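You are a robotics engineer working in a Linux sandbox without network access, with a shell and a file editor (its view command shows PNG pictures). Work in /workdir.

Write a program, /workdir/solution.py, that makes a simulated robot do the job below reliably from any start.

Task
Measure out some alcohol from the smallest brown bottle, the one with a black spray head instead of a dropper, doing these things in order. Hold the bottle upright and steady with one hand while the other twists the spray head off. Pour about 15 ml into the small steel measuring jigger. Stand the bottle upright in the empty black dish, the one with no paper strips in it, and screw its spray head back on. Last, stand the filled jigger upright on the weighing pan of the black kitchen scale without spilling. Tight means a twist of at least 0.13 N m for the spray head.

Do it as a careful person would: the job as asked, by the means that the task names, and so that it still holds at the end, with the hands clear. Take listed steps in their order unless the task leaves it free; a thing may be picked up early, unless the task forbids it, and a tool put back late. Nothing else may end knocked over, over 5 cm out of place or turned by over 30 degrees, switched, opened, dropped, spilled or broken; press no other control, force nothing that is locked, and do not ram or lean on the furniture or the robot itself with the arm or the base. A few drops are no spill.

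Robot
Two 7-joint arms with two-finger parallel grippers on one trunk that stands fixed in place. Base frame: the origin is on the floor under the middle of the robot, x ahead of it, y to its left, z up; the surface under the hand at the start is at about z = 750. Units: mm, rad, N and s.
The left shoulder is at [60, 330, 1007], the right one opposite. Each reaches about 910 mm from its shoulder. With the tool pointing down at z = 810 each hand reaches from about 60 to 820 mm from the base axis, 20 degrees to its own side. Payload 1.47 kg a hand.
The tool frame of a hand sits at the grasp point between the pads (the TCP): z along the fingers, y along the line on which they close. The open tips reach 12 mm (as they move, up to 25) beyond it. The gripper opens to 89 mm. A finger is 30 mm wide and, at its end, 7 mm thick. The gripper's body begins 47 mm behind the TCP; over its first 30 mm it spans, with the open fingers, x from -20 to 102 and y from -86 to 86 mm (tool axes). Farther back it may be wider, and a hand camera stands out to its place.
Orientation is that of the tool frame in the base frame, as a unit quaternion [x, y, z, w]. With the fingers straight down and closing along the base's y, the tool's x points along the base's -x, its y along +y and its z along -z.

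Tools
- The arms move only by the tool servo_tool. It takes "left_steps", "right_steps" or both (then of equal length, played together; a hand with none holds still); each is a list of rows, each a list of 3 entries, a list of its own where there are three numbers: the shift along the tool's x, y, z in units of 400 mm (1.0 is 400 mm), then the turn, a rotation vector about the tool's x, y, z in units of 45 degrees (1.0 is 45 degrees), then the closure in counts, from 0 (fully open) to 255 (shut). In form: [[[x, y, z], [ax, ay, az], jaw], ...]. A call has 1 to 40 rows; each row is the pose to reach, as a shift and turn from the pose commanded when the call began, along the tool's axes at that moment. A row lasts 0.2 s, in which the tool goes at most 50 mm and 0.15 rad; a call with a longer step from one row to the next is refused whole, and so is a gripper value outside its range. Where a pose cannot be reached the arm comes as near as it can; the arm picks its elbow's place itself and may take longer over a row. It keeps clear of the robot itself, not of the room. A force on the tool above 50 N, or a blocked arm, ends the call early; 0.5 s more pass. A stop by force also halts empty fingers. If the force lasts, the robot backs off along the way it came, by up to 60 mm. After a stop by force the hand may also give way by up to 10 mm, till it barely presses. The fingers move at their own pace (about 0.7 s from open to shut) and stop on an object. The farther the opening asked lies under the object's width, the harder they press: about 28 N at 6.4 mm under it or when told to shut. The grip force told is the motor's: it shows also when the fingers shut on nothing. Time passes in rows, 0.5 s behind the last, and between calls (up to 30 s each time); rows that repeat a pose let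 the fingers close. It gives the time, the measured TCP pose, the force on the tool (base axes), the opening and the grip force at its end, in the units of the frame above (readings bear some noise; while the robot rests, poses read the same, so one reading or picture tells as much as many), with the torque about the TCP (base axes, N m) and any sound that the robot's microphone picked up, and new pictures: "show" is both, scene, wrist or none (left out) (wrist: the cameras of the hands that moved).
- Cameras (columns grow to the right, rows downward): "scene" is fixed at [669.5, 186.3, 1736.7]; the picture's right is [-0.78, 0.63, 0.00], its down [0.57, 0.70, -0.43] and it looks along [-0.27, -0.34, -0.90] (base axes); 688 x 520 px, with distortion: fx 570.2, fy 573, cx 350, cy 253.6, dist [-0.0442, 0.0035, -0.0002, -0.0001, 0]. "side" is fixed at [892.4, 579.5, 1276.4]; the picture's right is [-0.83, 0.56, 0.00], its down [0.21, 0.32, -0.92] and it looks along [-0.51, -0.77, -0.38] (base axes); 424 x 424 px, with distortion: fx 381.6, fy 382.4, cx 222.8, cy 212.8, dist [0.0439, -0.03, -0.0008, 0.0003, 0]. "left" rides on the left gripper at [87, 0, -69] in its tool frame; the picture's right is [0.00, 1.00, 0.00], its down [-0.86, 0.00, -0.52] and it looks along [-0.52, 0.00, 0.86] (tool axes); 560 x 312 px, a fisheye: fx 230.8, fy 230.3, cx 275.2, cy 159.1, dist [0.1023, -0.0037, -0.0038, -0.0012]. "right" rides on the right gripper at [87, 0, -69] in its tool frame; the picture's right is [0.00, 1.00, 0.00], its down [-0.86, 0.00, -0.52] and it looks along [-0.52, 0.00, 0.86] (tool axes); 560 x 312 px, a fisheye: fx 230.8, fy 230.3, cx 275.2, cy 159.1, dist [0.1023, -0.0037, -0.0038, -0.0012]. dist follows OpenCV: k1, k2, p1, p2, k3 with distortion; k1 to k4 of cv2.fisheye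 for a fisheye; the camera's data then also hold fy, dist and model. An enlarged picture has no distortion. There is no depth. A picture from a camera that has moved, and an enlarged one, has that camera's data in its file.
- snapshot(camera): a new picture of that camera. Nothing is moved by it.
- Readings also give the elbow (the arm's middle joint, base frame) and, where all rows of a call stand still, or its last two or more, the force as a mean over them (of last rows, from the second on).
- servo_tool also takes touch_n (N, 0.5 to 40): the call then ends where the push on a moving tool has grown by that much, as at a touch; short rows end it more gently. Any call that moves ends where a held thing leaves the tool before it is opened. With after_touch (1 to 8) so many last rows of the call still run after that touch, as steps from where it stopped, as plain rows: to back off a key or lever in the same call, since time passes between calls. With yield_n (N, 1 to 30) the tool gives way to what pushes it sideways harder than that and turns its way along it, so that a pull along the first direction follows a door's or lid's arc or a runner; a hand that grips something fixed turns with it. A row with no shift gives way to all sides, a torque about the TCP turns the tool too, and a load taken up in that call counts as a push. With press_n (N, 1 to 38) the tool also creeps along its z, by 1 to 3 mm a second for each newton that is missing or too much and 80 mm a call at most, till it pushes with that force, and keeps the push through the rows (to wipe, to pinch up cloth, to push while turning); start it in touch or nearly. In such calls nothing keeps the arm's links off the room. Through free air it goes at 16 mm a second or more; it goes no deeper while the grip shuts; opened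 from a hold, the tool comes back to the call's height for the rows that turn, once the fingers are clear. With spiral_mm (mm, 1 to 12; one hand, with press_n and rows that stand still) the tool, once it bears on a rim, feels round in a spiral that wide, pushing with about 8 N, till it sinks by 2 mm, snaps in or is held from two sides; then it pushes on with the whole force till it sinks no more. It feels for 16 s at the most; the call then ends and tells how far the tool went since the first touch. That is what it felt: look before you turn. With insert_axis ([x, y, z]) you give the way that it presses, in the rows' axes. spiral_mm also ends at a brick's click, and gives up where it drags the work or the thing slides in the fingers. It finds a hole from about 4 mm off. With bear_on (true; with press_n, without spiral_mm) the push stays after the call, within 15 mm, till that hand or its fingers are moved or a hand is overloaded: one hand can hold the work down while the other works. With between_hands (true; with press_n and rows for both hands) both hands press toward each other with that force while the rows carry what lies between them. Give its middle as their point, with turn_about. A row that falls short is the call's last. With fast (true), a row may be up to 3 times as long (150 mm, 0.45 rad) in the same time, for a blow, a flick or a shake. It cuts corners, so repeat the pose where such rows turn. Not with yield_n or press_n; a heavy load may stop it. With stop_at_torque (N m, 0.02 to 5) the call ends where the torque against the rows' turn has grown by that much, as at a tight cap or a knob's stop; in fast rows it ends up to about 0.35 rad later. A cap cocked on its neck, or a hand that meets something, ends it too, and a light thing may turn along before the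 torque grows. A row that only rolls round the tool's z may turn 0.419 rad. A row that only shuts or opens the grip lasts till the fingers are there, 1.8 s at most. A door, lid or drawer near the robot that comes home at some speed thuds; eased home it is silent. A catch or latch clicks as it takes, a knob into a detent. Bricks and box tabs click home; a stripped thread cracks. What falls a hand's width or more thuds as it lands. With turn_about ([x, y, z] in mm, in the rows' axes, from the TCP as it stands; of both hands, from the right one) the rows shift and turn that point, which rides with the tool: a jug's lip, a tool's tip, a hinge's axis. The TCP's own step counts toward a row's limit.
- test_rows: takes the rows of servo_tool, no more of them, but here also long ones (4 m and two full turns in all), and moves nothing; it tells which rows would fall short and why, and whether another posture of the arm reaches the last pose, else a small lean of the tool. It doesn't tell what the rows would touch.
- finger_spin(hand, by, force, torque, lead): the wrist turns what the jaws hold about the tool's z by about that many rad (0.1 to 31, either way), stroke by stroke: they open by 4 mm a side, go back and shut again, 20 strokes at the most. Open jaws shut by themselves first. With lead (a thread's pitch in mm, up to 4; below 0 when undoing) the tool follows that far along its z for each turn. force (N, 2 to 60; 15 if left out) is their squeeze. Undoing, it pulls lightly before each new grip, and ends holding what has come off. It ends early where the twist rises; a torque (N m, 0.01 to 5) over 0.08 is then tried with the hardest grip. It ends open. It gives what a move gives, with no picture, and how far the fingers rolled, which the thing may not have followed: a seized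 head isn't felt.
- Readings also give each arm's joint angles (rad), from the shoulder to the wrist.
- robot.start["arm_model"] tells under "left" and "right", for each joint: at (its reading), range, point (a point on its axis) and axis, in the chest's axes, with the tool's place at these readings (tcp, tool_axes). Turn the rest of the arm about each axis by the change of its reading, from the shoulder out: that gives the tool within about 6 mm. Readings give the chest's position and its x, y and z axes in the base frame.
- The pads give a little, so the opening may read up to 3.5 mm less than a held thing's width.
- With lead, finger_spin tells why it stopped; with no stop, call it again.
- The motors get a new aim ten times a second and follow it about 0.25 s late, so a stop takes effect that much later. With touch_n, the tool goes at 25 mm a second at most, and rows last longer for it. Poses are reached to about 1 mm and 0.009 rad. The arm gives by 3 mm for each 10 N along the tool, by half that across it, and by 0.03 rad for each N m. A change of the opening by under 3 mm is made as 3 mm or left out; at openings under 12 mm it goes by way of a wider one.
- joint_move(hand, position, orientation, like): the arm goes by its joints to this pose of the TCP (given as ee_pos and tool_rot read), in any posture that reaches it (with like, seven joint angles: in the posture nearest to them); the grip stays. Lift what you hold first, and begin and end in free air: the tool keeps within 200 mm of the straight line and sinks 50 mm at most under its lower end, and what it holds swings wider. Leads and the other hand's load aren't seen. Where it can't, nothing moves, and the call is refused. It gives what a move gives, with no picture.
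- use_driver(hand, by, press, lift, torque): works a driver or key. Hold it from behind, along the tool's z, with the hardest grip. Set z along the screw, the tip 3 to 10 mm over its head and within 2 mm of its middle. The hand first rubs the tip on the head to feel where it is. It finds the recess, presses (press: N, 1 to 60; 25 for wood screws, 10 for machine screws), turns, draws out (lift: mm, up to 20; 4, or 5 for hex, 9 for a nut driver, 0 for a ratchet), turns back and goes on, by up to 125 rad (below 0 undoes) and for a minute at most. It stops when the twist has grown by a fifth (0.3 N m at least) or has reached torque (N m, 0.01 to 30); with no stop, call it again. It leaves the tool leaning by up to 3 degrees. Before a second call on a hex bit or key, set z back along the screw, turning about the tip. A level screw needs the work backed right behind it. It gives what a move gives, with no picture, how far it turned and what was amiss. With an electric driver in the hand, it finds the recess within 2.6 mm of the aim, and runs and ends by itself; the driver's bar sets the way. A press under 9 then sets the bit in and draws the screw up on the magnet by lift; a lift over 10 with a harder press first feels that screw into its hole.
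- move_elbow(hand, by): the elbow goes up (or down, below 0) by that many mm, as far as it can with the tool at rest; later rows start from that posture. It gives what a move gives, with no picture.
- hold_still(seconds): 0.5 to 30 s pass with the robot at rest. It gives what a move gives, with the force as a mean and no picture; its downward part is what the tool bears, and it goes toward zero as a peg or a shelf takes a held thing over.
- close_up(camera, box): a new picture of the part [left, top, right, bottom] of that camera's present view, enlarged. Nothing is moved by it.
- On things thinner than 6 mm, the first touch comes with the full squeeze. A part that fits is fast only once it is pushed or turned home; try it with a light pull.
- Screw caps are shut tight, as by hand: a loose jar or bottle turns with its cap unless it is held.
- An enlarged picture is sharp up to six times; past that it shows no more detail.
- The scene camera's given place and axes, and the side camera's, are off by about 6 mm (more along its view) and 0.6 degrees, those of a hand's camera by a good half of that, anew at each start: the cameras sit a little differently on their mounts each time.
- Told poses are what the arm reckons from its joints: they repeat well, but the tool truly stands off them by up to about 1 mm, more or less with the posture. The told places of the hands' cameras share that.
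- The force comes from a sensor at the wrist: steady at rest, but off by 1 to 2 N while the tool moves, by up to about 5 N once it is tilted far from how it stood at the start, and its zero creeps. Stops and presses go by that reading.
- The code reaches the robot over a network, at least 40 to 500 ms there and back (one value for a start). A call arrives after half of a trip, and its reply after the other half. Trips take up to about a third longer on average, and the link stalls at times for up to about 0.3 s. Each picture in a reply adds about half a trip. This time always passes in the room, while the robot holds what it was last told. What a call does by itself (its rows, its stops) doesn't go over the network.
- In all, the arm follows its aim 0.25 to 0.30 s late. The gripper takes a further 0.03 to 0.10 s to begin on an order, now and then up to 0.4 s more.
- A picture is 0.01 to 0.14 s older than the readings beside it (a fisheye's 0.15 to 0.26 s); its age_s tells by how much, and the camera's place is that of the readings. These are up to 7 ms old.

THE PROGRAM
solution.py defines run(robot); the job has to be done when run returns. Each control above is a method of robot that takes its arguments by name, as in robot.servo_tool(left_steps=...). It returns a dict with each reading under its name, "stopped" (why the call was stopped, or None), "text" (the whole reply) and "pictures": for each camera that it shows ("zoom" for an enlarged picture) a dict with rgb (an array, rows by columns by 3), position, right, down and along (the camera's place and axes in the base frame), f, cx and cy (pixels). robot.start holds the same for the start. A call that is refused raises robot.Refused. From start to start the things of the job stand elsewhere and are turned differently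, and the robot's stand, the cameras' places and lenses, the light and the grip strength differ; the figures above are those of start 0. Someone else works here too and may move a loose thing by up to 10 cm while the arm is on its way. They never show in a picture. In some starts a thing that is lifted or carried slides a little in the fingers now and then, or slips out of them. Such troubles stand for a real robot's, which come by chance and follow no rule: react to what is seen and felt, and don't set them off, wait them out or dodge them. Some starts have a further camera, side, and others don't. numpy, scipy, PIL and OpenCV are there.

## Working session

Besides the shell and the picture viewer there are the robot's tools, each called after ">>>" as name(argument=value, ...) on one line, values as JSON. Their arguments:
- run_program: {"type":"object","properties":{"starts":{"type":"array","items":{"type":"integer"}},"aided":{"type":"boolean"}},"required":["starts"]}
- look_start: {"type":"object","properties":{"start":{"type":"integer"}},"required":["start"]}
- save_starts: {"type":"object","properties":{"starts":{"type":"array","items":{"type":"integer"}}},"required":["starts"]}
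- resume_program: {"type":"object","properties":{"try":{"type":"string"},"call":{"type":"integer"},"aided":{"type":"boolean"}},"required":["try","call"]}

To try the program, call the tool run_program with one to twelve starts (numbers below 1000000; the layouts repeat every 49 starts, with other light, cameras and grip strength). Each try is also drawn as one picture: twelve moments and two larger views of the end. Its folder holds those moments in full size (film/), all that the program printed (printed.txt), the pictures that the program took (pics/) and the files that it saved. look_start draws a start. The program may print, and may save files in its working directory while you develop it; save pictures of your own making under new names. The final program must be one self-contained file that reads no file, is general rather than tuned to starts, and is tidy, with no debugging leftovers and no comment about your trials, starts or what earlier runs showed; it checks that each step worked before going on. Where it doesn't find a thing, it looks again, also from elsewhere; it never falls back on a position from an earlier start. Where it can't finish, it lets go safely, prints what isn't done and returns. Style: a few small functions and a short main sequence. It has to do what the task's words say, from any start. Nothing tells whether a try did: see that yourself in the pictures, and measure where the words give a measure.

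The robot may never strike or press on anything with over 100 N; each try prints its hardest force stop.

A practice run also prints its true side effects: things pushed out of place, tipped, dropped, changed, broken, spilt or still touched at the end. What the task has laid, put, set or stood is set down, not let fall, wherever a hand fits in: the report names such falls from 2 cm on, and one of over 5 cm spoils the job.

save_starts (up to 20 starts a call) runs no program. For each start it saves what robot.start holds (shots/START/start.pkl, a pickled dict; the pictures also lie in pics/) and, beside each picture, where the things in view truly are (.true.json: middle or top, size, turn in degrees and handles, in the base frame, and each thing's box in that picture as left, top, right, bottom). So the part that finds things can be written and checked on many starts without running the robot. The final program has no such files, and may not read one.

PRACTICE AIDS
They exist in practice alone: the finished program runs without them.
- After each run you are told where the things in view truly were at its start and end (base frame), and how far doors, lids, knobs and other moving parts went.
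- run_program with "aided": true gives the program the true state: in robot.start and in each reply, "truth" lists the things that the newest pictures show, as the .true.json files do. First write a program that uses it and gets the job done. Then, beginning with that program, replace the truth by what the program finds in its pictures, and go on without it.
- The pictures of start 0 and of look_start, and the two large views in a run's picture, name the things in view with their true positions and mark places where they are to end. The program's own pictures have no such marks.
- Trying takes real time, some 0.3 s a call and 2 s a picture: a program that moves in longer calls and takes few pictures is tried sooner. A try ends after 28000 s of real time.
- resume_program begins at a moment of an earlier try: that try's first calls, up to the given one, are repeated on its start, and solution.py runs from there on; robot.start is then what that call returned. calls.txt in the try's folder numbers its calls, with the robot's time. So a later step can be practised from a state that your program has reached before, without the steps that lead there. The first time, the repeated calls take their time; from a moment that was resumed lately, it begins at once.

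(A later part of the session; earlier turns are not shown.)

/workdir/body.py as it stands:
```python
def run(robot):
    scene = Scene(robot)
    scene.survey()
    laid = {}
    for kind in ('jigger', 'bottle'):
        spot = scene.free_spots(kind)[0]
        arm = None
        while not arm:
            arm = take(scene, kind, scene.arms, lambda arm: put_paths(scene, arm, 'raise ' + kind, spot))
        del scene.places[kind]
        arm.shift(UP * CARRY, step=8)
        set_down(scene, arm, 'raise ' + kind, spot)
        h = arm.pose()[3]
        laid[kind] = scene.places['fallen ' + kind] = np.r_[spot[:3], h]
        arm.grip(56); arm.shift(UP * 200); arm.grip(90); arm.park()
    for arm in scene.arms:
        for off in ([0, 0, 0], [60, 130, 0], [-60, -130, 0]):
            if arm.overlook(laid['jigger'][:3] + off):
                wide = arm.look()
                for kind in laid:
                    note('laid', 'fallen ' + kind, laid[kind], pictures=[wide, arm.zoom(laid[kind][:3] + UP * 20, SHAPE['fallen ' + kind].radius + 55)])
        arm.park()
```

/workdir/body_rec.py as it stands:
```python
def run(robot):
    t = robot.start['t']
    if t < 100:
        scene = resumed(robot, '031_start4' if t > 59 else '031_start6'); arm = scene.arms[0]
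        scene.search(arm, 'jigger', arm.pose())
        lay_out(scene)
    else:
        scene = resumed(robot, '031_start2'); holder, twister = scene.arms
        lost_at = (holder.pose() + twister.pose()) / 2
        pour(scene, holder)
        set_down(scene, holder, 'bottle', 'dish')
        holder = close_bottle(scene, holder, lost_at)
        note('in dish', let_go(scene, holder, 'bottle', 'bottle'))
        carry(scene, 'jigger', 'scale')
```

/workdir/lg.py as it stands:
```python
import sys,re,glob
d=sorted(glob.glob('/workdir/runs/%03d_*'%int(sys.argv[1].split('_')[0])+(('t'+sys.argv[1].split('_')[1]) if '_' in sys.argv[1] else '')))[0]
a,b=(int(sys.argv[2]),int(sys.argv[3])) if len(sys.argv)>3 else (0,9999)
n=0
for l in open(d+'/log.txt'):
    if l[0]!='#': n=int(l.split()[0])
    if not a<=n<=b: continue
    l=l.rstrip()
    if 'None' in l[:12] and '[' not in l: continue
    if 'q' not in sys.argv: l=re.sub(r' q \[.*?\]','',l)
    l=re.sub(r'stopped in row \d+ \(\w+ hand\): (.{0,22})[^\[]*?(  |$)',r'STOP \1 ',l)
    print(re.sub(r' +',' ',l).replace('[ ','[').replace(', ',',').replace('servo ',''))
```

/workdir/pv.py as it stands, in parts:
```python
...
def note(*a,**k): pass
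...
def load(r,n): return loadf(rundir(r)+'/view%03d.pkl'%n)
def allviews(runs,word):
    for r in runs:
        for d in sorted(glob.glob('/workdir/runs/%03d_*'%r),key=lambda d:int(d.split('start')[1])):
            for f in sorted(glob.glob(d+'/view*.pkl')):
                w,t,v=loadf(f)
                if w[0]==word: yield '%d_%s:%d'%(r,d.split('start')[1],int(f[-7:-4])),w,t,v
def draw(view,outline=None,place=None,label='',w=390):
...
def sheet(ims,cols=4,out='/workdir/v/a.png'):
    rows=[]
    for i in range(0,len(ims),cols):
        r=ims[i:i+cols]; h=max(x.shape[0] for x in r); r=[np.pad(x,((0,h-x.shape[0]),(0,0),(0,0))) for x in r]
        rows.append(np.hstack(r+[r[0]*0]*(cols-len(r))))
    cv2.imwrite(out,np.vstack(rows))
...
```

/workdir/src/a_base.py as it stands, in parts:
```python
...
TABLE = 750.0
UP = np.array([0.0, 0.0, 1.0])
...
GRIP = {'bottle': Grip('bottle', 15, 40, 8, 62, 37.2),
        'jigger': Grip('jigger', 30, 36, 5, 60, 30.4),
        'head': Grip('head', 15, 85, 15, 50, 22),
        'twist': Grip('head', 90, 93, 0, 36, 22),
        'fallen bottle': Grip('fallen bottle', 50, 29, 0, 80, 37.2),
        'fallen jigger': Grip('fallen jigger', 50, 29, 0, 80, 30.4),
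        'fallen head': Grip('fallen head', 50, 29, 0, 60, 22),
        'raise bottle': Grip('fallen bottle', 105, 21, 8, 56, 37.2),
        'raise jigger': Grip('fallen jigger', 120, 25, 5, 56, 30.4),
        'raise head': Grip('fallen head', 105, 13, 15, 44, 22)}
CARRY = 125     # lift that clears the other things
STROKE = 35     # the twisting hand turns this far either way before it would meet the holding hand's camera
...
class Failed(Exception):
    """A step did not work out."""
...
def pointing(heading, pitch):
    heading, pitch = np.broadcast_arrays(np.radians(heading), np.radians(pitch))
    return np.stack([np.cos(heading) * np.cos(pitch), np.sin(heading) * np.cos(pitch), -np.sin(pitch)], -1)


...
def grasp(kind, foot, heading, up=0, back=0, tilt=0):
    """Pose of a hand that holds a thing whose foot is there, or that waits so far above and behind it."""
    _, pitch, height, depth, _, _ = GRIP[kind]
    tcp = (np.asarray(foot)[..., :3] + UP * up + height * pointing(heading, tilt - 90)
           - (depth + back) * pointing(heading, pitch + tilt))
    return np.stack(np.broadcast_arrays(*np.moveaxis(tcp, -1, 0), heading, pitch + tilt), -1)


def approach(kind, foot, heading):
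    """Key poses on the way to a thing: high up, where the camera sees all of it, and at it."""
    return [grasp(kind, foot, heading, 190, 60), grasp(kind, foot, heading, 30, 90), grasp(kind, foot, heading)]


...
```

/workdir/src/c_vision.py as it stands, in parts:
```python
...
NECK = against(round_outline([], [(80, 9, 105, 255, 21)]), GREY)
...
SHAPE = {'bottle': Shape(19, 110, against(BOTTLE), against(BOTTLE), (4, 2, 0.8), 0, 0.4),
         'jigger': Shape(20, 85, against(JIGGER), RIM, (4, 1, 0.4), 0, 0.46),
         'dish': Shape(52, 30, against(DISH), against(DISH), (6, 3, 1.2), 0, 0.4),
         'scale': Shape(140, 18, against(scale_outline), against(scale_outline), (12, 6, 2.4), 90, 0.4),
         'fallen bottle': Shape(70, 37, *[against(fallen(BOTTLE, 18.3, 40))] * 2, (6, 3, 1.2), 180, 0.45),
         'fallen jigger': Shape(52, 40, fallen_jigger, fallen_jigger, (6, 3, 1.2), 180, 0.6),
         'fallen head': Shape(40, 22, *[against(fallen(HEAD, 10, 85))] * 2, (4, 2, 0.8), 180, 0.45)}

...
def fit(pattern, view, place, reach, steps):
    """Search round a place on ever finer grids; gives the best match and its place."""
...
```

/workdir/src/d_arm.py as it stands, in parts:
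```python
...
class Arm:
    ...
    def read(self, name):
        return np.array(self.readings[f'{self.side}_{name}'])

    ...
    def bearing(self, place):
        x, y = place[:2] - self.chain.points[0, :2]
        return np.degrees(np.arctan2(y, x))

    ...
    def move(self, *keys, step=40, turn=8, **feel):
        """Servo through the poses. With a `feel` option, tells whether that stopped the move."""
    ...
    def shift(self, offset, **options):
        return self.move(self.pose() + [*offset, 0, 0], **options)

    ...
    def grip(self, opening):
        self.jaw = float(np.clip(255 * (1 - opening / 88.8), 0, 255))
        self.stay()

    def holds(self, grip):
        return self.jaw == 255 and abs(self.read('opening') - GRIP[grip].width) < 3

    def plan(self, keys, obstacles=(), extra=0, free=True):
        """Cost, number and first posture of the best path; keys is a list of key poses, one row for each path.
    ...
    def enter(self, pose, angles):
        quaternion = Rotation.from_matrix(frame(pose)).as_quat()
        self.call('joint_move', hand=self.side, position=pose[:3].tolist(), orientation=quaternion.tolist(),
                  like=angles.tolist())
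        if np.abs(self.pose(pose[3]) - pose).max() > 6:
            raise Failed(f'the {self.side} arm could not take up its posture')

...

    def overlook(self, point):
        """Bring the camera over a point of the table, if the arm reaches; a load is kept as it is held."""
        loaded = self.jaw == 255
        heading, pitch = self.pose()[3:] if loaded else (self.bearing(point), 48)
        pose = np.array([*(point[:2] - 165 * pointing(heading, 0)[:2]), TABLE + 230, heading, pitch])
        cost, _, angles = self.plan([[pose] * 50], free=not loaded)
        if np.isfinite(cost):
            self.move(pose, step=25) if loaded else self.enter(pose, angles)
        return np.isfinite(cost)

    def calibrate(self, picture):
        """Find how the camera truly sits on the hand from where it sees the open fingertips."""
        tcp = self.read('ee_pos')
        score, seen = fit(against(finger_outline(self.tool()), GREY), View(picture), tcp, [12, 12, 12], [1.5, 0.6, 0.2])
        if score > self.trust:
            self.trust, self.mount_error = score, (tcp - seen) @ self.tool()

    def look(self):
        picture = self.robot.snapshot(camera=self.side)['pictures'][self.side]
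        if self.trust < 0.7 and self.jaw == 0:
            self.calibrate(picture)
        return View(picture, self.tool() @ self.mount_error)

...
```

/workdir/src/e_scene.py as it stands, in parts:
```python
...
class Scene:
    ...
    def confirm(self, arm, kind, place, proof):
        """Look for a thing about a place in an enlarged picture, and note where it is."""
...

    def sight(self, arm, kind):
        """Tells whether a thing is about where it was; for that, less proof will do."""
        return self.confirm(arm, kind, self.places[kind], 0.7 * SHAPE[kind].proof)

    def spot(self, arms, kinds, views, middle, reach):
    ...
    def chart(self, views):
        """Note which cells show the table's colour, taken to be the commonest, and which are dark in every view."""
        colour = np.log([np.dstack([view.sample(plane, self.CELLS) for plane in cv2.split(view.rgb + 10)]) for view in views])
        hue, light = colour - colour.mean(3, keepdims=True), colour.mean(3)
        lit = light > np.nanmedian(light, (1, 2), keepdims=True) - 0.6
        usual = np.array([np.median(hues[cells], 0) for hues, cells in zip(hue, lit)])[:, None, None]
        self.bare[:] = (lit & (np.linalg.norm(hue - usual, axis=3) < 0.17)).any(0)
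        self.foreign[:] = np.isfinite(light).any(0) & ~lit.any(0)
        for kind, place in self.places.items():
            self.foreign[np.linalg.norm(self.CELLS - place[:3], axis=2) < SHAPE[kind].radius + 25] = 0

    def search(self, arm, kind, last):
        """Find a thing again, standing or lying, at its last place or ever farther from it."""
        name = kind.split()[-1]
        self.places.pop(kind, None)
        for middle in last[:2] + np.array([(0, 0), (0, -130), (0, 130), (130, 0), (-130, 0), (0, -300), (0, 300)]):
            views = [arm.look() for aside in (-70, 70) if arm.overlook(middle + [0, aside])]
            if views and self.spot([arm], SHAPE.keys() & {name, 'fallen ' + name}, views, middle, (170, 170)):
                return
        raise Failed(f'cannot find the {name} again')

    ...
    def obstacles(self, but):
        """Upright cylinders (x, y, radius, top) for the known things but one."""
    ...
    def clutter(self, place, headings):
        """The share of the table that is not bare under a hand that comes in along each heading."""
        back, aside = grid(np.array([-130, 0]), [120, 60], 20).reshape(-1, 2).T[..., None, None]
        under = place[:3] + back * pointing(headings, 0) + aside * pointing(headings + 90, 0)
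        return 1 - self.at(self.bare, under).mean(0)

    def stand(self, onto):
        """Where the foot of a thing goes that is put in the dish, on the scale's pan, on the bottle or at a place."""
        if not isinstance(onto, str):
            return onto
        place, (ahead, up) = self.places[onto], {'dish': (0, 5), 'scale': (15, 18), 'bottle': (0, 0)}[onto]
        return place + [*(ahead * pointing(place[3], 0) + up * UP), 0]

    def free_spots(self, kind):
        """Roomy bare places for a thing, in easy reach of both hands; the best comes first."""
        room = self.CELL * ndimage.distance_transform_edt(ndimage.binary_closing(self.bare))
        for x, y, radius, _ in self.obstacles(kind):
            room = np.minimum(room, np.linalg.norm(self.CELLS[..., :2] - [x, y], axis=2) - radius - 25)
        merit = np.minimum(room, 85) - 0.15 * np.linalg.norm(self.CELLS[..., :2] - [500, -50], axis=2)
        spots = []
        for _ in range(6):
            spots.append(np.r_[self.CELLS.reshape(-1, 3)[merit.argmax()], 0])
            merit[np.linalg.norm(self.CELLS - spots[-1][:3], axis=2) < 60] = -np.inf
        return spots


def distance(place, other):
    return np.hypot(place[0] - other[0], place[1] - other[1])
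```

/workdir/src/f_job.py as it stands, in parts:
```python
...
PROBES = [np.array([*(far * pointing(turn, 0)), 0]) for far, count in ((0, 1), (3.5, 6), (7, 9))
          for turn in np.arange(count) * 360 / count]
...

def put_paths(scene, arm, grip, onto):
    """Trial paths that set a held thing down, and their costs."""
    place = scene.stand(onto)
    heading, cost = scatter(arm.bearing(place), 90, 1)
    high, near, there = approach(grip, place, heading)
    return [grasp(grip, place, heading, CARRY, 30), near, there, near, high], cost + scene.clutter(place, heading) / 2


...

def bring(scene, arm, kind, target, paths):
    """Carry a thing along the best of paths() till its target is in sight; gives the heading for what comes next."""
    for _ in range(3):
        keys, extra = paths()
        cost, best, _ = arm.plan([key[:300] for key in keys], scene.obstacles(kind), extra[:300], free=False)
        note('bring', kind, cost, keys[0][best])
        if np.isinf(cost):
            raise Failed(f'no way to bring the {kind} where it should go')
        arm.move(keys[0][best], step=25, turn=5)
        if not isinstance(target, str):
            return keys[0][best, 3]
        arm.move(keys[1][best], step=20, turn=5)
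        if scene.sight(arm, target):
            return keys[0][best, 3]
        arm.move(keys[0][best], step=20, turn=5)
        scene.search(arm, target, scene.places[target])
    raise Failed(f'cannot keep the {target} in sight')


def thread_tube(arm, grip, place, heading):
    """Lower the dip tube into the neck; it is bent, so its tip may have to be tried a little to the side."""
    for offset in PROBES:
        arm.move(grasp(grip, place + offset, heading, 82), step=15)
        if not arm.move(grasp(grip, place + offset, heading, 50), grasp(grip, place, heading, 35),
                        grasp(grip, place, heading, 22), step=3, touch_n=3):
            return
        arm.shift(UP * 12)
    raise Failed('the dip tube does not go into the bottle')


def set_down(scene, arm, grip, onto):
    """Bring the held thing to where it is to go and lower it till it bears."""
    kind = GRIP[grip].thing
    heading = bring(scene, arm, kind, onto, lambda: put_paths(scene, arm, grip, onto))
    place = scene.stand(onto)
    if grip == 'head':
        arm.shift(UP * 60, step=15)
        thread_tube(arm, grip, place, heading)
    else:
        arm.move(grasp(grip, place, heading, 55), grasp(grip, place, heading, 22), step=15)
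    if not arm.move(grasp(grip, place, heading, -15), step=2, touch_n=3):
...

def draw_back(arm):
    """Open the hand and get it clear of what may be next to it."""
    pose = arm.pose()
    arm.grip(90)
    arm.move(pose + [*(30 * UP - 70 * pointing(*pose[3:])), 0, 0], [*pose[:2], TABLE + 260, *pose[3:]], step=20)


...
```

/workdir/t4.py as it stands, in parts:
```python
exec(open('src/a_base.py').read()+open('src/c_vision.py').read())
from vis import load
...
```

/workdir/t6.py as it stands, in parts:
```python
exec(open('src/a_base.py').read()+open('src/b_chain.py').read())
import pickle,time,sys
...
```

View /workdir/v/a.png

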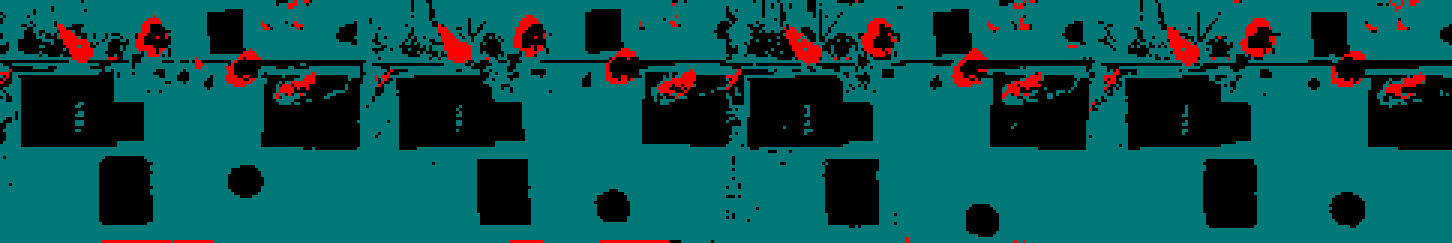

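```bash
cd /workdir && cat > t12.py <<'E'
from pv import *
def fine(kind,v,p):
    s=SHAPE[kind]; return fit(s.fine,v,p,[18,18,0,s.turn],s.steps[1:])
R=[]
for n,w,t,v in allviews([33],'laid'):
    if w[1]!='fallen bottle': continue
    p=w[2].copy(); p[:2]=np.array(t['bottle'][:2])+.5
    s,q=fine('fallen bottle',v[1],p); R.append((s,distance(p,q),(q[3]-p[3]+180)%360-180,fine('bottle',v[1],p)[0]))
print(np.array(R).T)
F={k:[] for k in ('fallen bottle','fallen jigger','fallen head','bottle','jigger')}
for n,w,t,v in allviews([32,33],'fine'):
    if n.startswith('33') and int(n.split(':')[1])>10: continue
    v=v[0]; p=w[3].copy(); p[2]=750
    near=[k for k in t if distance(t[k],p)<40]
    for k in F:
        if k.split()[-1] in near and not(k=='fallen head'): continue
        F[k].append((round(fine(k,v,p)[0],2),n,near[:1]))
for k in F: print(k,len(F[k]),sorted(F[k])[::-1][:7])
E
python t12.py
```

```text
[[ 0.79  0.77  0.84  0.82  0.65  0.56  0.66  0.76  0.67  0.04  0.49  0.66  0.83  0.59  0.01  0.51  0.74  0.82  0.77  0.01]
 [ 1.9   1.2   4.02  3.    3.    2.16  3.5   0.    4.33 20.62  1.7   1.34  1.8   2.16 12.    3.5   3.06  2.68  2.16 16.51]
 [ 0.    0.    0.    0.    1.2   0.6   1.2   0.6   0.   24.    1.2   1.2   0.    0.   34.2   1.2   1.2   0.    0.   47.4 ]
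 [ 0.2   0.13  0.35  0.23  0.22  0.21  0.18  0.38  0.36  0.01  0.21  0.14  0.49  0.35  0.    0.12  0.24  0.42  0.31  0.  ]]
fallen bottle 42 [(np.float64(0.39), '32_4:7', ['jigger']), (np.float64(0.39), '32_4:29', []), (np.float64(0.39), '32_4:12', []), (np.float64(0.38), '32_4:19', ['jigger']), (np.float64(0.35), '32_4:4', []), (np.float64(0.34), '32_4:33', []), (np.float64(0.33), '33_13:8', [])]
fallen jigger 46 [(np.float64(0.49), '32_4:29', []), (np.float64(0.48), '32_4:20', []), (np.float64(0.47), '32_4:21', []), (np.float64(0.46), '32_4:8', []), (np.float64(0.46), '32_4:32', []), (np.float64(0.43), '32_4:33', []), (np.float64(0.42), '32_4:38', ['bottle'])]
fallen head 49 [(np.float64(0.62), '32_4:33', []), (np.float64(0.51), '32_4:32', []), (np.float64(0.48), '33_13:8', []), (np.float64(0.47), '32_4:31', []), (np.float64(0.45), '33_11:7', []), (np.float64(0.44), '33_7:7', []), (np.float64(0.44), '32_4:7', ['jigger'])]
bottle 42 [(np.float64(0.29), '32_4:35', []), (np.float64(0.28), '33_7:8', []), (np.float64(0.27), '33_9:7', []), (np.float64(0.26), '33_7:7', []), (np.float64(0.26), '33_13:8', []), (np.float64(0.25), '33_7:10', []), (np.float64(0.24), '33_9:9', [])]
jigger 46 [(np.float64(0.55), '32_4:32', []), (np.float64(0.48), '32_4:36', []), (np.float64(0.42), '32_4:35', []), (np.float64(0.41), '32_4:24', []), (np.float64(0.37), '33_7:8', []), (np.float64(0.36), '32_4:10', []), (np.float64(0.35), '33_7:7', [])]
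```

```bash
cd /workdir && python - <<'E'
s=open('src/c_vision.py').read()
s=s.replace("(6, 3, 1.2), 180, 0.6)","(6, 3, 1.2), 180, 0.57)").replace("(4, 2, 0.8), 180, 0.45)","(4, 2, 0.8), 180, 0.63)")
open('src/c_vision.py','w').write(s)
s=open('src/a_base.py').read()
s=s.replace("120, 25, 5, 56","120, 26.5, 5, 56")
open('src/a_base.py','w').write(s)
s=open('src/d_arm.py').read()
a=s.index("    def overlook"); b=s.index("    def calibrate")
s=s[:a]+'''    def overlook(self, point):
        """The view, above the fingers, from over a point of the table; None out of reach. A load is kept as it is."""
        loaded = self.jaw == 255
        heading, pitch = self.pose()[3:] if loaded else (self.bearing(point), 48)
        pose = np.array([*(point - 165 * pointing(heading, 0)[:2]), TABLE + 230, heading, pitch])
        cost, _, angles = self.plan([[pose] * 50], free=not loaded)
        if np.isinf(cost):
            return None
        if loaded:
            self.move(pose, step=25)
        else:
            self.enter(pose, angles)
        view = self.look()
        view.rgb = view.rgb[:200]
        return view

'''+s[b:]
open('src/d_arm.py','w').write(s)
s=open('src/e_scene.py').read()
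s=s.replace("views = [arm.look() for aside in (-70, 70) if arm.overlook(middle + [0, aside])]","views = [view for aside in (-70, 70) if (view := arm.overlook(middle + [0, aside]))]")
s=s.replace("self.foreign[:] = np.isfinite(light).any(0) & ~lit.any(0)","dark = np.isfinite(light).any(0) & ~lit.any(0)\n        self.foreign[:] = ndimage.binary_erosion(ndimage.binary_dilation(dark, iterations=5), iterations=4)")
open('src/e_scene.py','w').write(s)
E
cp body_rec.py body.py; sh exp.sh
```

```text
(no output)
```

>>> resume_program(try="031_start4", call=24, aided=true)

```text
start 4: the program ran to its end; ended at 191 s after 49 calls; force stops 0; side effects: none; picture: runs/034_start4/film.png
truly, at the start (base frame, mm): spray bottle middle [725.0, -94.0, 790.0], turned -50.0 degrees; jigger middle [721.0, -33.0, 793.0], turned -88.0 degrees; empty dish middle [393.0, -8.0, 765.0], turned -30.0 degrees; kitchen scale pan top [388.0, 180.0, 768.0], turned -90.0 degrees; kitchen scale middle [370.0, 180.0, 759.0], turned -90.0 degrees; kitchen scale tare button middle [284.0, 125.0, 769.0], slid to -0.0 (shut 0.0, open 2.0)
truly, at the end (base frame, mm): spray bottle middle [521.0, -111.0, 790.0], turned -51.0 degrees; jigger middle [561.0, 17.0, 793.0], turned 29.0 degrees; empty dish middle [393.0, -8.0, 765.0], turned -30.0 degrees; kitchen scale pan top [388.0, 180.0, 768.0], turned -90.0 degrees; spray button middle [521.0, -111.0, 854.0], slid to -0.0 (shut 0.0, open 4.0); spray head middle [521.0, -111.0, 801.0], turned -51.0 degrees; kitchen scale tare button middle [284.0, 125.0, 769.0], slid to -0.0 (shut 0.0, open 2.0); scent strip middle [733.0, -249.0, 783.0], turned -120.0 degrees; kitchen scale middle [370.0, 180.0, 759.0], turned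 -90.0 degrees; paper straw middle [695.0, 66.0, 754.0], turned -92.0 degrees; candle jar middle [689.0, -351.0, 798.0], turned -20.0 degrees; record card middle [598.0, 164.0, 751.0], turned -88.0 degrees; scent strip middle [762.0, -253.0, 779.0], turned -100.0 degrees; dish with the black cherry strip middle [768.0, -211.0, 765.0], turned -90.0 degrees; scent strip middle [775.0, -255.0, 780.0], turned -97.0 degrees; metal sheet middle [629.0, -438.0, 751.0], turned -93.0 degrees
truly, parts that move: kitchen scale tare button slides from 0 (shut) to 2 (open) mm: -0 at the start, -0 to -0 on the way, -0 at the end; spray button slides from 0 (shut) to 4 (open) mm: -0 at the start, -0 to -0 on the way, -0 at the end
```

>>> resume_program(try="031_start6", call=24, aided=true)

```text
start 6: the program ran to its end; ended at 240 s after 72 calls; force stops 0; side effects: none; picture: runs/035_start6/film.png
truly, at the start (base frame, mm): spray bottle middle [775.0, -144.0, 790.0], turned -50.0 degrees; jigger middle [801.0, -62.0, 793.0], turned 117.0 degrees; empty dish middle [396.0, -191.0, 765.0], turned 6.0 degrees; kitchen scale pan top [438.0, 130.0, 768.0], turned -90.0 degrees; kitchen scale tare button middle [334.0, 75.0, 769.0], slid to -0.0 (shut 0.0, open 2.0); kitchen scale middle [420.0, 130.0, 759.0], turned -90.0 degrees
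truly, at the end (base frame, mm): spray bottle middle [660.0, -83.0, 790.0], turned -55.0 degrees; jigger middle [527.0, -82.0, 793.0], turned 119.0 degrees; empty dish middle [396.0, -191.0, 765.0], turned 6.0 degrees; kitchen scale pan top [438.0, 130.0, 768.0], turned -90.0 degrees; spray button middle [660.0, -83.0, 854.0], slid to -0.0 (shut 0.0, open 4.0); spray head middle [660.0, -83.0, 801.0], turned -55.0 degrees; paper straw middle [745.0, 16.0, 754.0], turned -92.0 degrees; record card middle [648.0, 114.0, 751.0], turned -88.0 degrees; wipe sachet middle [809.0, 17.0, 751.0], turned 172.0 degrees; crumpled tissue middle [840.0, 97.0, 763.0]; kitchen scale middle [420.0, 130.0, 759.0], turned -90.0 degrees; scent strip middle [903.0, 17.0, 770.0], turned -157.0 degrees; scent strip middle [921.0, -9.0, 781.0], turned -121.0 degrees; dish with the vanilla bean strip middle [920.0, 36.0, 765.0], turned -90.0 degrees; instruction card middle [685.0, 263.0, 752.0], turned -90.0 degrees; scent strip middle [783.0, -299.0, 783.0], turned -120.0 degrees
truly, parts that move: kitchen scale tare button slides from 0 (shut) to 2 (open) mm: -0 at the start, -0 to -0 on the way, -0 at the end; spray button slides from 0 (shut) to 4 (open) mm: -0 at the start, -0 to -0 on the way, -0 at the end
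```

>>> resume_program(try="031_start2", call=85, aided=true)

```text
start 2: the program ran to its end; ended at 257 s after 71 calls; force stops 0; side effects: spray tipped; spilled 29 ml or g; something was spilt; picture: runs/036_start2/film.png
truly, at the start (base frame, mm): spray bottle middle [725.0, -144.0, 790.0], turned -50.0 degrees; jigger middle [723.0, 97.0, 793.0], turned -90.0 degrees; empty dish middle [260.0, -138.0, 765.0], turned -125.0 degrees; kitchen scale pan top [388.0, 130.0, 768.0], turned -90.0 degrees; kitchen scale middle [370.0, 130.0, 759.0], turned -90.0 degrees; kitchen scale tare button middle [284.0, 75.0, 769.0], slid to -0.0 (shut 0.0, open 2.0); record card middle [598.0, 114.0, 751.0], turned -88.0 degrees; paper straw middle [611.0, 279.0, 756.0], turned 177.0 degrees
truly, at the end (base frame, mm): spray bottle middle [312.0, -90.0, 778.0], turned 150.0 degrees; jigger middle [501.0, -57.0, 793.0], turned -125.0 degrees; empty dish middle [249.0, -146.0, 765.0], turned -127.0 degrees; kitchen scale pan top [388.0, 130.0, 768.0], turned -90.0 degrees; kitchen scale tare button middle [284.0, 75.0, 769.0], slid to -0.0 (shut 0.0, open 2.0); kitchen scale middle [370.0, 130.0, 759.0], turned -90.0 degrees; spray head middle [407.0, -516.0, 761.0], turned -46.0 degrees; spray button middle [370.0, -553.0, 761.0], slid to -0.0 (shut 0.0, open 4.0); record card middle [598.0, 114.0, 751.0], turned -88.0 degrees; metal sheet middle [629.0, -488.0, 751.0], turned -93.0 degrees; candle jar middle [689.0, -401.0, 798.0], turned -20.0 degrees
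truly, parts that move: kitchen scale tare button slides from 0 (shut) to 2 (open) mm: -0 at the start, -0 to -0 on the way, -0 at the end; spray button slides from 0 (shut) to 4 (open) mm: -0 at the start, -0 to -0 on the way, -0 at the end
FAILED the left hand lost what it held
```

```bash
cd /workdir && python lg.py 36_2 | grep -v 'level' | cut -c1-190 | (head -12; echo ...; tail -16); python lg.py 35_6 | grep '#\|STOP' | cut -c1-170
```

```text
1 189.8 l [432.3 -161.4 921.2 -72. 15.1] F [-1.2 -0.8 -0.2] Tz 0.24 w 36.9 bottle[434,-166,847,1,-103]
# bring bottle 1.00 [504.2 -48.7 922.1 -62.9 15. ] | true [434,-166,847,1,-103]
2 192.1 l [504.5 -49. 920.9 -62.9 15. ] F [-1.3 -0.9 -0.2] Tz 0.27 w 36.9 bottle[507,-54,847,1,-94]
3 195.1 l [492.5 -27.4 901.8 -62.9 64.8] F [-0.3 -0.5 -0.9] Tz 0.05 w 36.9 bottle[483,-8,831,50,-105]
# fine jigger 0.88 [508.6 -58.6 750. 0. ] | true [509,-59,750,0,-127] v1
5 197.4 l [492.5 -24.7 867.4 -63. 74.1] F [0.1 -0.1 -0.8] Tz 0.01 w 36.9 bottle[481,-2,801,56,-110]
# pour 59.00 0.22
7 199.0 l [491. -24.1 866.4 -62.9 75.4] F [-0.1 -0.1 -0.8] Tz 0.01 w 36.9 bottle[479,-1,801,57,-111]
# pour 60.50 0.22
9 200.5 l [490.9 -24.6 864.5 -63. 77.4] F [-0.1 -0.2 -0.6] Tz 0.02 w 36.9 bottle[478,-1,801,59,-113]
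# pour 62.00 0.22
11 202.0 l [491. -24.4 864. -62.9 78.2] F [0.3 -0.2 -0.7] Tz 0.01 w 36.9 bottle[478,0,801,60,-113]
...
9,99,-166]
# pour 102.50 13.83
65 244.2 l [494.1 -30.8 870.2 -62.9 118.9] F [0.1 0.2 -0.6] Tz -0.01 w 36.9 bottle[479,-1,840,100,-168]
# pour 104.00 14.55
67 248.3 l [503.2 -47.4 912.1 -63.1 15.3] F [-1.2 -1. -0.1] Tz 0.27 w 36.9 bottle[506,-53,837,4,-95] jigger[520,-71,749,20,-127]
# bring bottle 0.96 [295. -114.2 929.8 -137. 15. ] | true [506,-53,837,4,-95]
68 252.4 l [295.2 -114.9 929.5 -136.8 15.1] F [-1.5 -0.2 0.2] Tz 0.14 w 36.9 bottle[291,-118,854,4,-172] jigger[501,-57,750,0,-125]
69 254.3 l [336.7 -75. 849.7 -137.1 15. ] F [-1.3 -0.5 0.6] Tz 0.1 w 36.9 bottle[333,-78,774,4,-172]
70 None l close bottle[333,-79,774,4,-172]
# fine dish 0.40 [267. -134.4 750. 0. ] | true [260,-138,750,0,-125] v33
71 257.2 l [273.5 -129. 818.8 -137.2 14.9] F [-1.5 -0.2 1.5] Tz 0.15 w 0.0 STOP the held thing left th bottle[312,-90,741,72,151] dish[249,-146,750,0,-127]
# FAILED the left hand lost what it held
# rough fallen jigger (0.74 [717.1 -111.7 -24. ]) (0.62 [411.1 -225.7 -168. ]) (0.56 [519.1 98.3 -108. ]) (0.54 [429.1 -183.7 108. ]) (0.48 [591.1 98.3 90. ]) (0.43 [687.
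# rough jigger | true [719,-113,742,90,69] v2
# fine fallen jigger 0.50 [718.9 -113.5 750. -19.8] | true [719,-113,742,90,69] v3
# fine fallen jigger 0.31 [591.1 101.3 750. 93. ] | true [719,-113,742,90,69] v4
# fine fallen jigger 0.29 [688.9 105.5 750. 89.4] | true [719,-113,742,90,69] v5
# rough fallen jigger (0.78 [717.1 -109.7 -18. ]) (0.59 [405.1 -229.7 -174. ]) (0.51 [729.1 -337.7 -6. ]) | true [719,-113,742,90,69] v6
# rough jigger | true [719,-113,742,90,69] v7
# fine fallen jigger 0.68 [718.9 -112.7 750. -21. ] | true [719,-113,742,90,69] v8
# plan raise jigger [718.9 -112.7 750. -21. ] ((inf left 336.51) (inf right 336.51)) | true [719,-113,742,90,69]
# plan fallen jigger [718.9 -112.7 750. -21. ] ((0.23 left -17.82) (0.26 right -4.00)) | true [719,-113,742,90,69]
# fine fallen jigger 0.70 [714.7 -109.7 750. -20.4] | true [719,-113,742,90,69] v9
# fine fallen jigger 0.68 [714.7 -109.7 750. -21.6] | true [719,-113,742,90,69] v10
# bring fallen jigger 0.02 [501.7 -74. 927. -18.3 50. ] | true [719,-112,866,90,70]
23 123.2 l [519.4 -81. 779.9 -18.2 49.9] F [0.1 0.4 0.8] Tz -0.11 w 32.8 STOP the force on the tool jigger[524,-83,741,91,70]
# fine fallen jigger 0.77 [520. -80. 750. -19.2] | true [524,-83,742,90,71] v11
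# plan raise jigger [520. -80. 750. -19.2] ((inf left 338.31) (0.27 right -19.20)) | true [524,-83,742,90,71]
# fine fallen jigger 0.64 [515.8 -80. 750. -19.2] | true [524,-83,742,90,71] v12
# fine fallen jigger 0.75 [514.6 -80. 750. -18. ] | true [524,-83,742,90,71] v13
# plan raise jigger [514.6 -80. 750. -18. ] ((inf left 339.51) (0.11 right -18.00)) | true [524,-84,741,90,71]
# fine fallen jigger 0.64 [515.8 -80. 750. -18. ] | true [524,-84,741,90,71] v14
# fine fallen jigger 0.79 [516.4 -81.8 750. -16.8] | true [524,-84,741,90,71] v15
# bring jigger 0.09 [491.1 -71. 928.5 -17.3 30. ] | true [524,-86,865,90,73]
50 187.4 r [516.5 -78.3 787.4 -17.3 29.9] F [0.4 -0.8 -1.6] Tz 0.09 w 32.8 STOP the force on the tool jigger[527,-82,750,0,120]
# fine jigger 0.85 [526. -83. 750. 0.] | true [527,-82,750,0,119] v16
# plan bottle [640. -20. 750. 0.] ((2.11 right -26.35) (1.69 left -68.75)) | true [775,-144,750,0,-50]
# plan bottle [660. -80. 750. 0.] ((1.54 left -59.23)) | true [775,-144,750,0,-50]
# plan bottle [600. -190. 750. 0.] ((1.94 left -97.30)) | true [775,-144,750,0,-50]
# plan bottle [650. -140. 750. 0.] ((1.47 left -76.19)) | true [775,-144,750,0,-50]
# plan bottle [560. -240. 750. 0.] ((1.91 left -102.13)) | true [775,-144,750,0,-50]
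# plan bottle [700. -30. 750. 0.] () | true [775,-144,750,0,-50]
# plan bottle [777.6 -145.2 750. 0. ] ((0.54 left -58.39) (0.55 right 40.87)) | true [775,-144,750,0,-50]
# fine bottle 0.63 [776.8 -143.2 750. 0. ] | true [775,-144,750,0,-50] v17
# fine bottle 0.52 [776. -141.2 750. 0. ] | true [775,-144,750,0,-50] v18
# bring bottle 0.16 [644.5 -46.7 924.8 -65. 15. ] | true [775,-143,875,0,-49]
67 231.2 l [657.1 -73.5 792. -64.8 14.8] F [0.3 0.1 0.8] Tz -0.04 w 36.8 STOP the force on the tool bottle[660,-83,750,0,-55] head[660,-83,760,0,-55]
# fine bottle 0.81 [662. -82. 750. 0.] | true [660,-83,750,0,-55] v19
```

View /workdir/runs/036_start2/film.png

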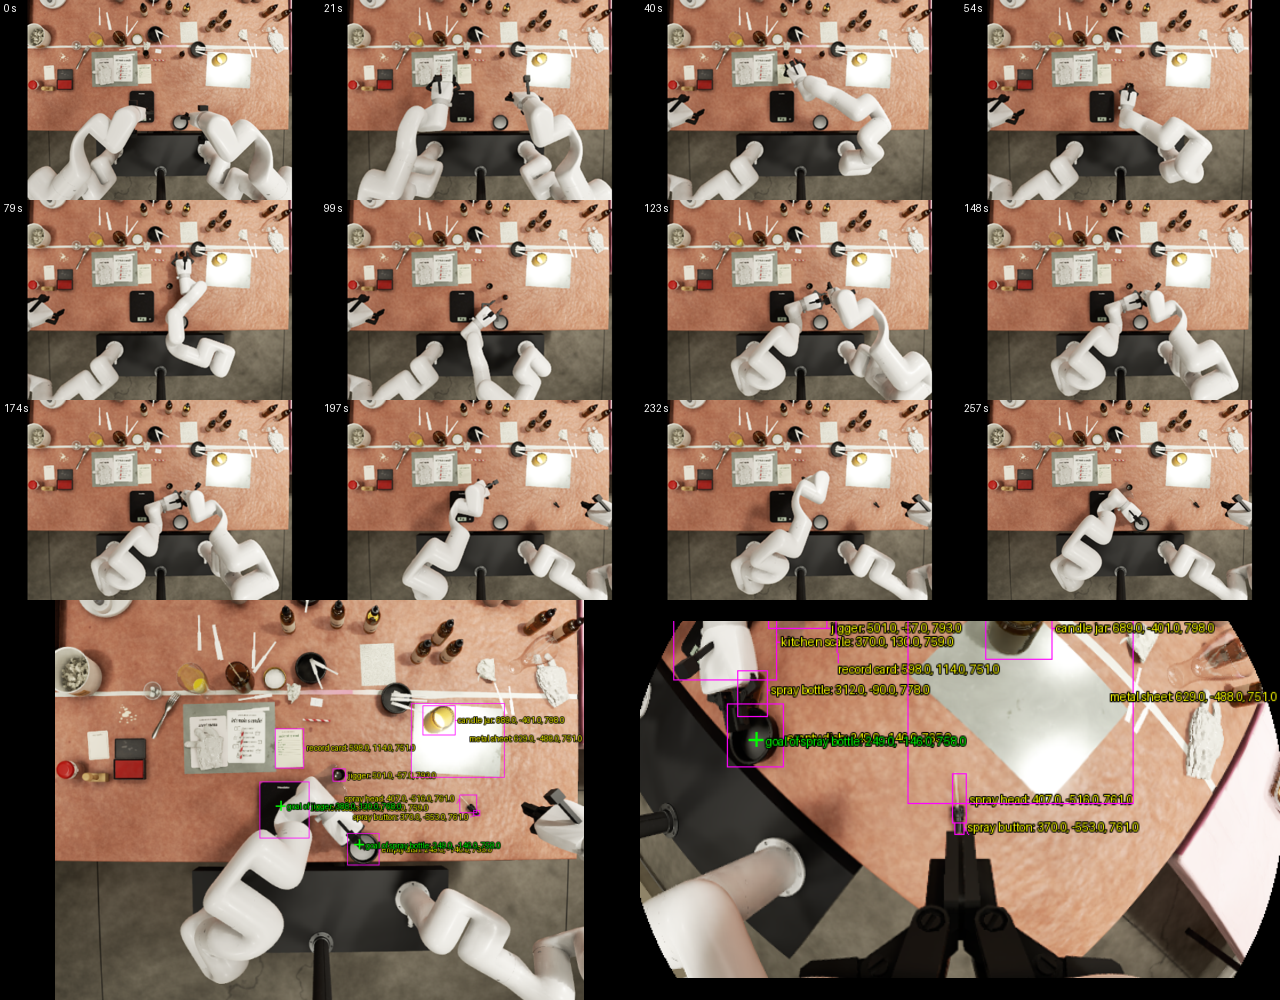

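```bash
cd /workdir && cat > t13.py <<'E'
from pv import *
ims=[]
for n,w,t,v in allviews([30,31],'neck'):
    ims.append(draw(v[0],NECK,w[3],n+' %.2f'%w[2],w=260))
for k in (1,2,25): ims.append(draw(load('36_2',k)[2][0],w=260))
sheet(ims,6)
E
python t13.py; grep -n "slid\|slip" /workdir/runs/036_start2/printed.txt | head
```

```text
(no output)
```

View /workdir/v/a.png

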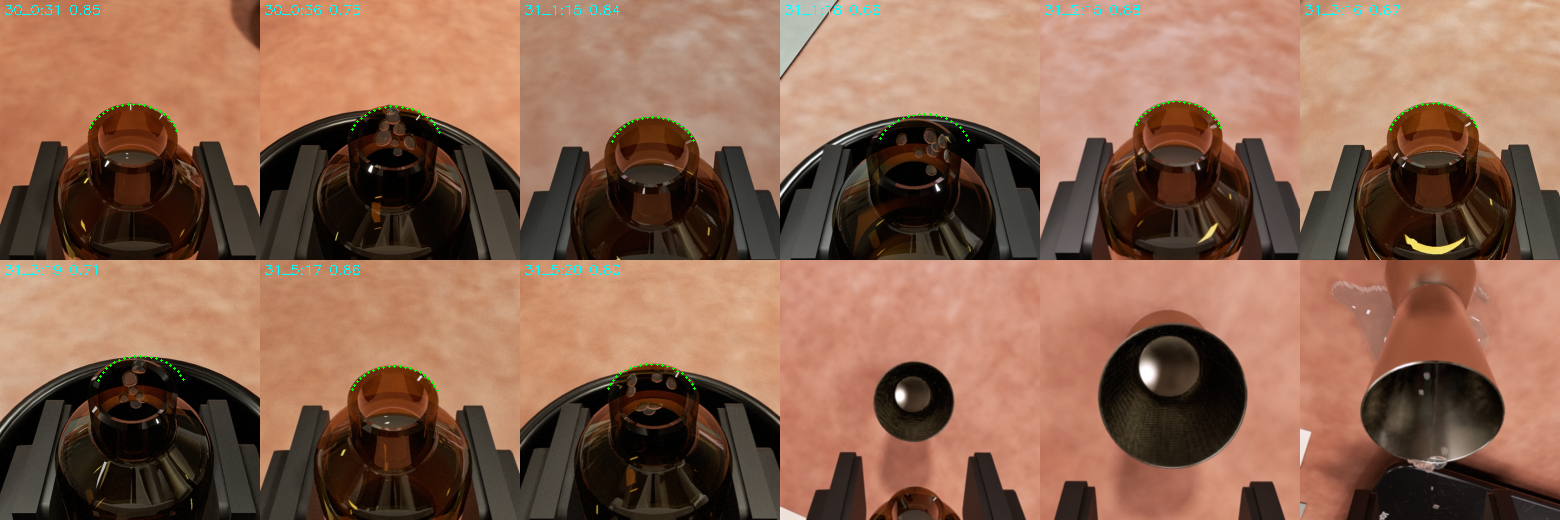

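```bash
cd /workdir && python - <<'E'
s=open('src/a_base.py').read()
s=s.replace("CARRY = 125 ","CARRY = 140 ")
s=s.replace("'fallen jigger', 50, 29, 0, 80, 30.4","'fallen jigger', 50, 29, 0, 80, 32.5").replace("120, 26.5, 5, 56, 30.4","120, 26.5, 5, 56, 32.5")
open('src/a_base.py','w').write(s)

s=open('src/d_arm.py').read()
s=s.replace('''    def holds(self, grip):
        return self.jaw == 255 and abs(self.read('opening') - GRIP[grip].width) < 3
''','''    def loaded(self):
        return self.jaw == 255 and self.read('opening') > 8

    def holds(self, grip):
        return self.loaded() and abs(self.read('opening') - GRIP[grip].width) < 3
''').replace("loaded = self.jaw == 255\n","loaded = self.loaded()\n")
open('src/d_arm.py','w').write(s)

s=open('src/e_scene.py').read()
s=s.replace('''    def sight(self, arm, kind):
        """Tells whether a thing is about where it was; for that, less proof will do."""
        return self.confirm(arm, kind, self.places[kind], 0.7 * SHAPE[kind].proof)
''','''    def sight(self, arm, kind):
        """Tells whether a thing is about where it was; for that, less proof will do."""
        return self.confirm(arm, kind, self.places[kind], 0.7 * SHAPE[kind].proof)
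''')
a=s.index("    def stand("); b=s.index("    def free_spots")
s=s[:a]+'''    def stand(self, onto):
        """Where the foot of a thing goes that is stood in the dish, on the scale's pan or at a given place."""
        if not isinstance(onto, str):
            return onto
        place = self.places[onto]
        return place + [0, 0, 5, 0] if onto == 'dish' else place + [*(15 * pointing(place[3], 0) + 18 * UP), 0]

'''+s[b:]
open('src/e_scene.py','w').write(s)

s=open('src/f_job.py').read()
s=s.replace('''    high, near, there = approach(grip, place, heading)
    return [grasp(grip, place, heading, CARRY, 30), near, there, near, high], cost + scene.clutter(place, heading) / 2
''','''    keys = [grasp(grip, place, heading, CARRY), *approach(grip, place, heading)[::-1]]
    if isinstance(onto, str):
        keys.insert(0, viewpoint(grip, place, heading))
    return keys, cost + scene.clutter(place, heading) / 2
''')
s=s.replace('''def put_paths(''','''def viewpoint(grip, place, heading):
    """Pose from which the camera sees a place past the thing that the hand carries."""
    return grasp(grip, place[:3] - 200 * pointing(heading, 0), heading, CARRY)


def put_paths(''')
a=s.index("def bring("); b=s.index("def draw_back")
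s=s[:a]+'''def bring(scene, arm, kind, target, paths):
    """Carry a thing to the start of the best of paths(), and look at the target; gives that path's heading."""
    for _ in range(3):
        keys, extra = paths()
        cost, best, _ = arm.plan([key[:400] for key in keys], scene.obstacles(kind), extra[:400], free=False)
        note('bring', kind, cost, keys[0][best])
        if np.isinf(cost):
            raise Failed(f'no way to bring the {kind} where it should go')
        arm.move(keys[0][best], step=25, turn=5)
        if not isinstance(target, str) or scene.sight(arm, target):
            return keys[0][best, 3]
        scene.search(arm, target, scene.places[target])
    raise Failed(f'cannot keep the {target} in sight')


def thread_tube(arm, grip, place, heading):
    """Lower the dip tube into the neck till the collar bears. Its tip is bent aside, so it may take a few tries."""
    arm.move(grasp(grip, place, heading, 115), step=15)
    for offset in PROBES:
        arm.move(grasp(grip, place + offset, heading, arm.height(grip, place)), step=5)
        arm.move(grasp(grip, place + offset, heading, 50), grasp(grip, place, heading, 35),
                 grasp(grip, place, heading, 20), step=3, touch_n=3)
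        if arm.height(grip, place) < 55:
            return lower(arm, grip, place, heading)
        arm.shift(UP * 12)
    raise Failed('the dip tube does not go into the bottle')


def lower(arm, grip, place, heading):
    if abs(arm.read('ft_force')[2]) < 50 and not arm.move(grasp(grip, place, heading, -15), step=2, touch_n=3):
        raise Failed(f'the {GRIP[grip].thing} did not come to bear')


def set_down(scene, arm, grip, onto):
    """Bring the held thing to where it is to go and lower it till it bears; it may have slid down in the hand."""
    kind = GRIP[grip].thing
    heading = bring(scene, arm, kind, onto, lambda: put_paths(scene, arm, grip, onto))
    place = scene.places[kind] = scene.stand(onto)
    arm.move(grasp(grip, place, heading, CARRY), step=25)
    if grip == 'head':
        thread_tube(arm, grip, place, heading)
    else:
        arm.move(grasp(grip, place, heading, 45), step=15)
        lower(arm, grip, place, heading)


def let_go(scene, arm, grip):
    """Open the hand and draw back; tells whether the thing is then seen where it was put."""
    high, near, _ = approach(grip, scene.places[grip], arm.pose()[3])
    arm.grip(GRIP[grip].opening)
    arm.move(near, step=20)
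    arm.grip(90)
    seen = scene.sight(arm, grip)
    arm.move(high)
    return seen


'''+s[b:]
open('src/f_job.py','w').write(s)
E
```

```text
(no output)
```

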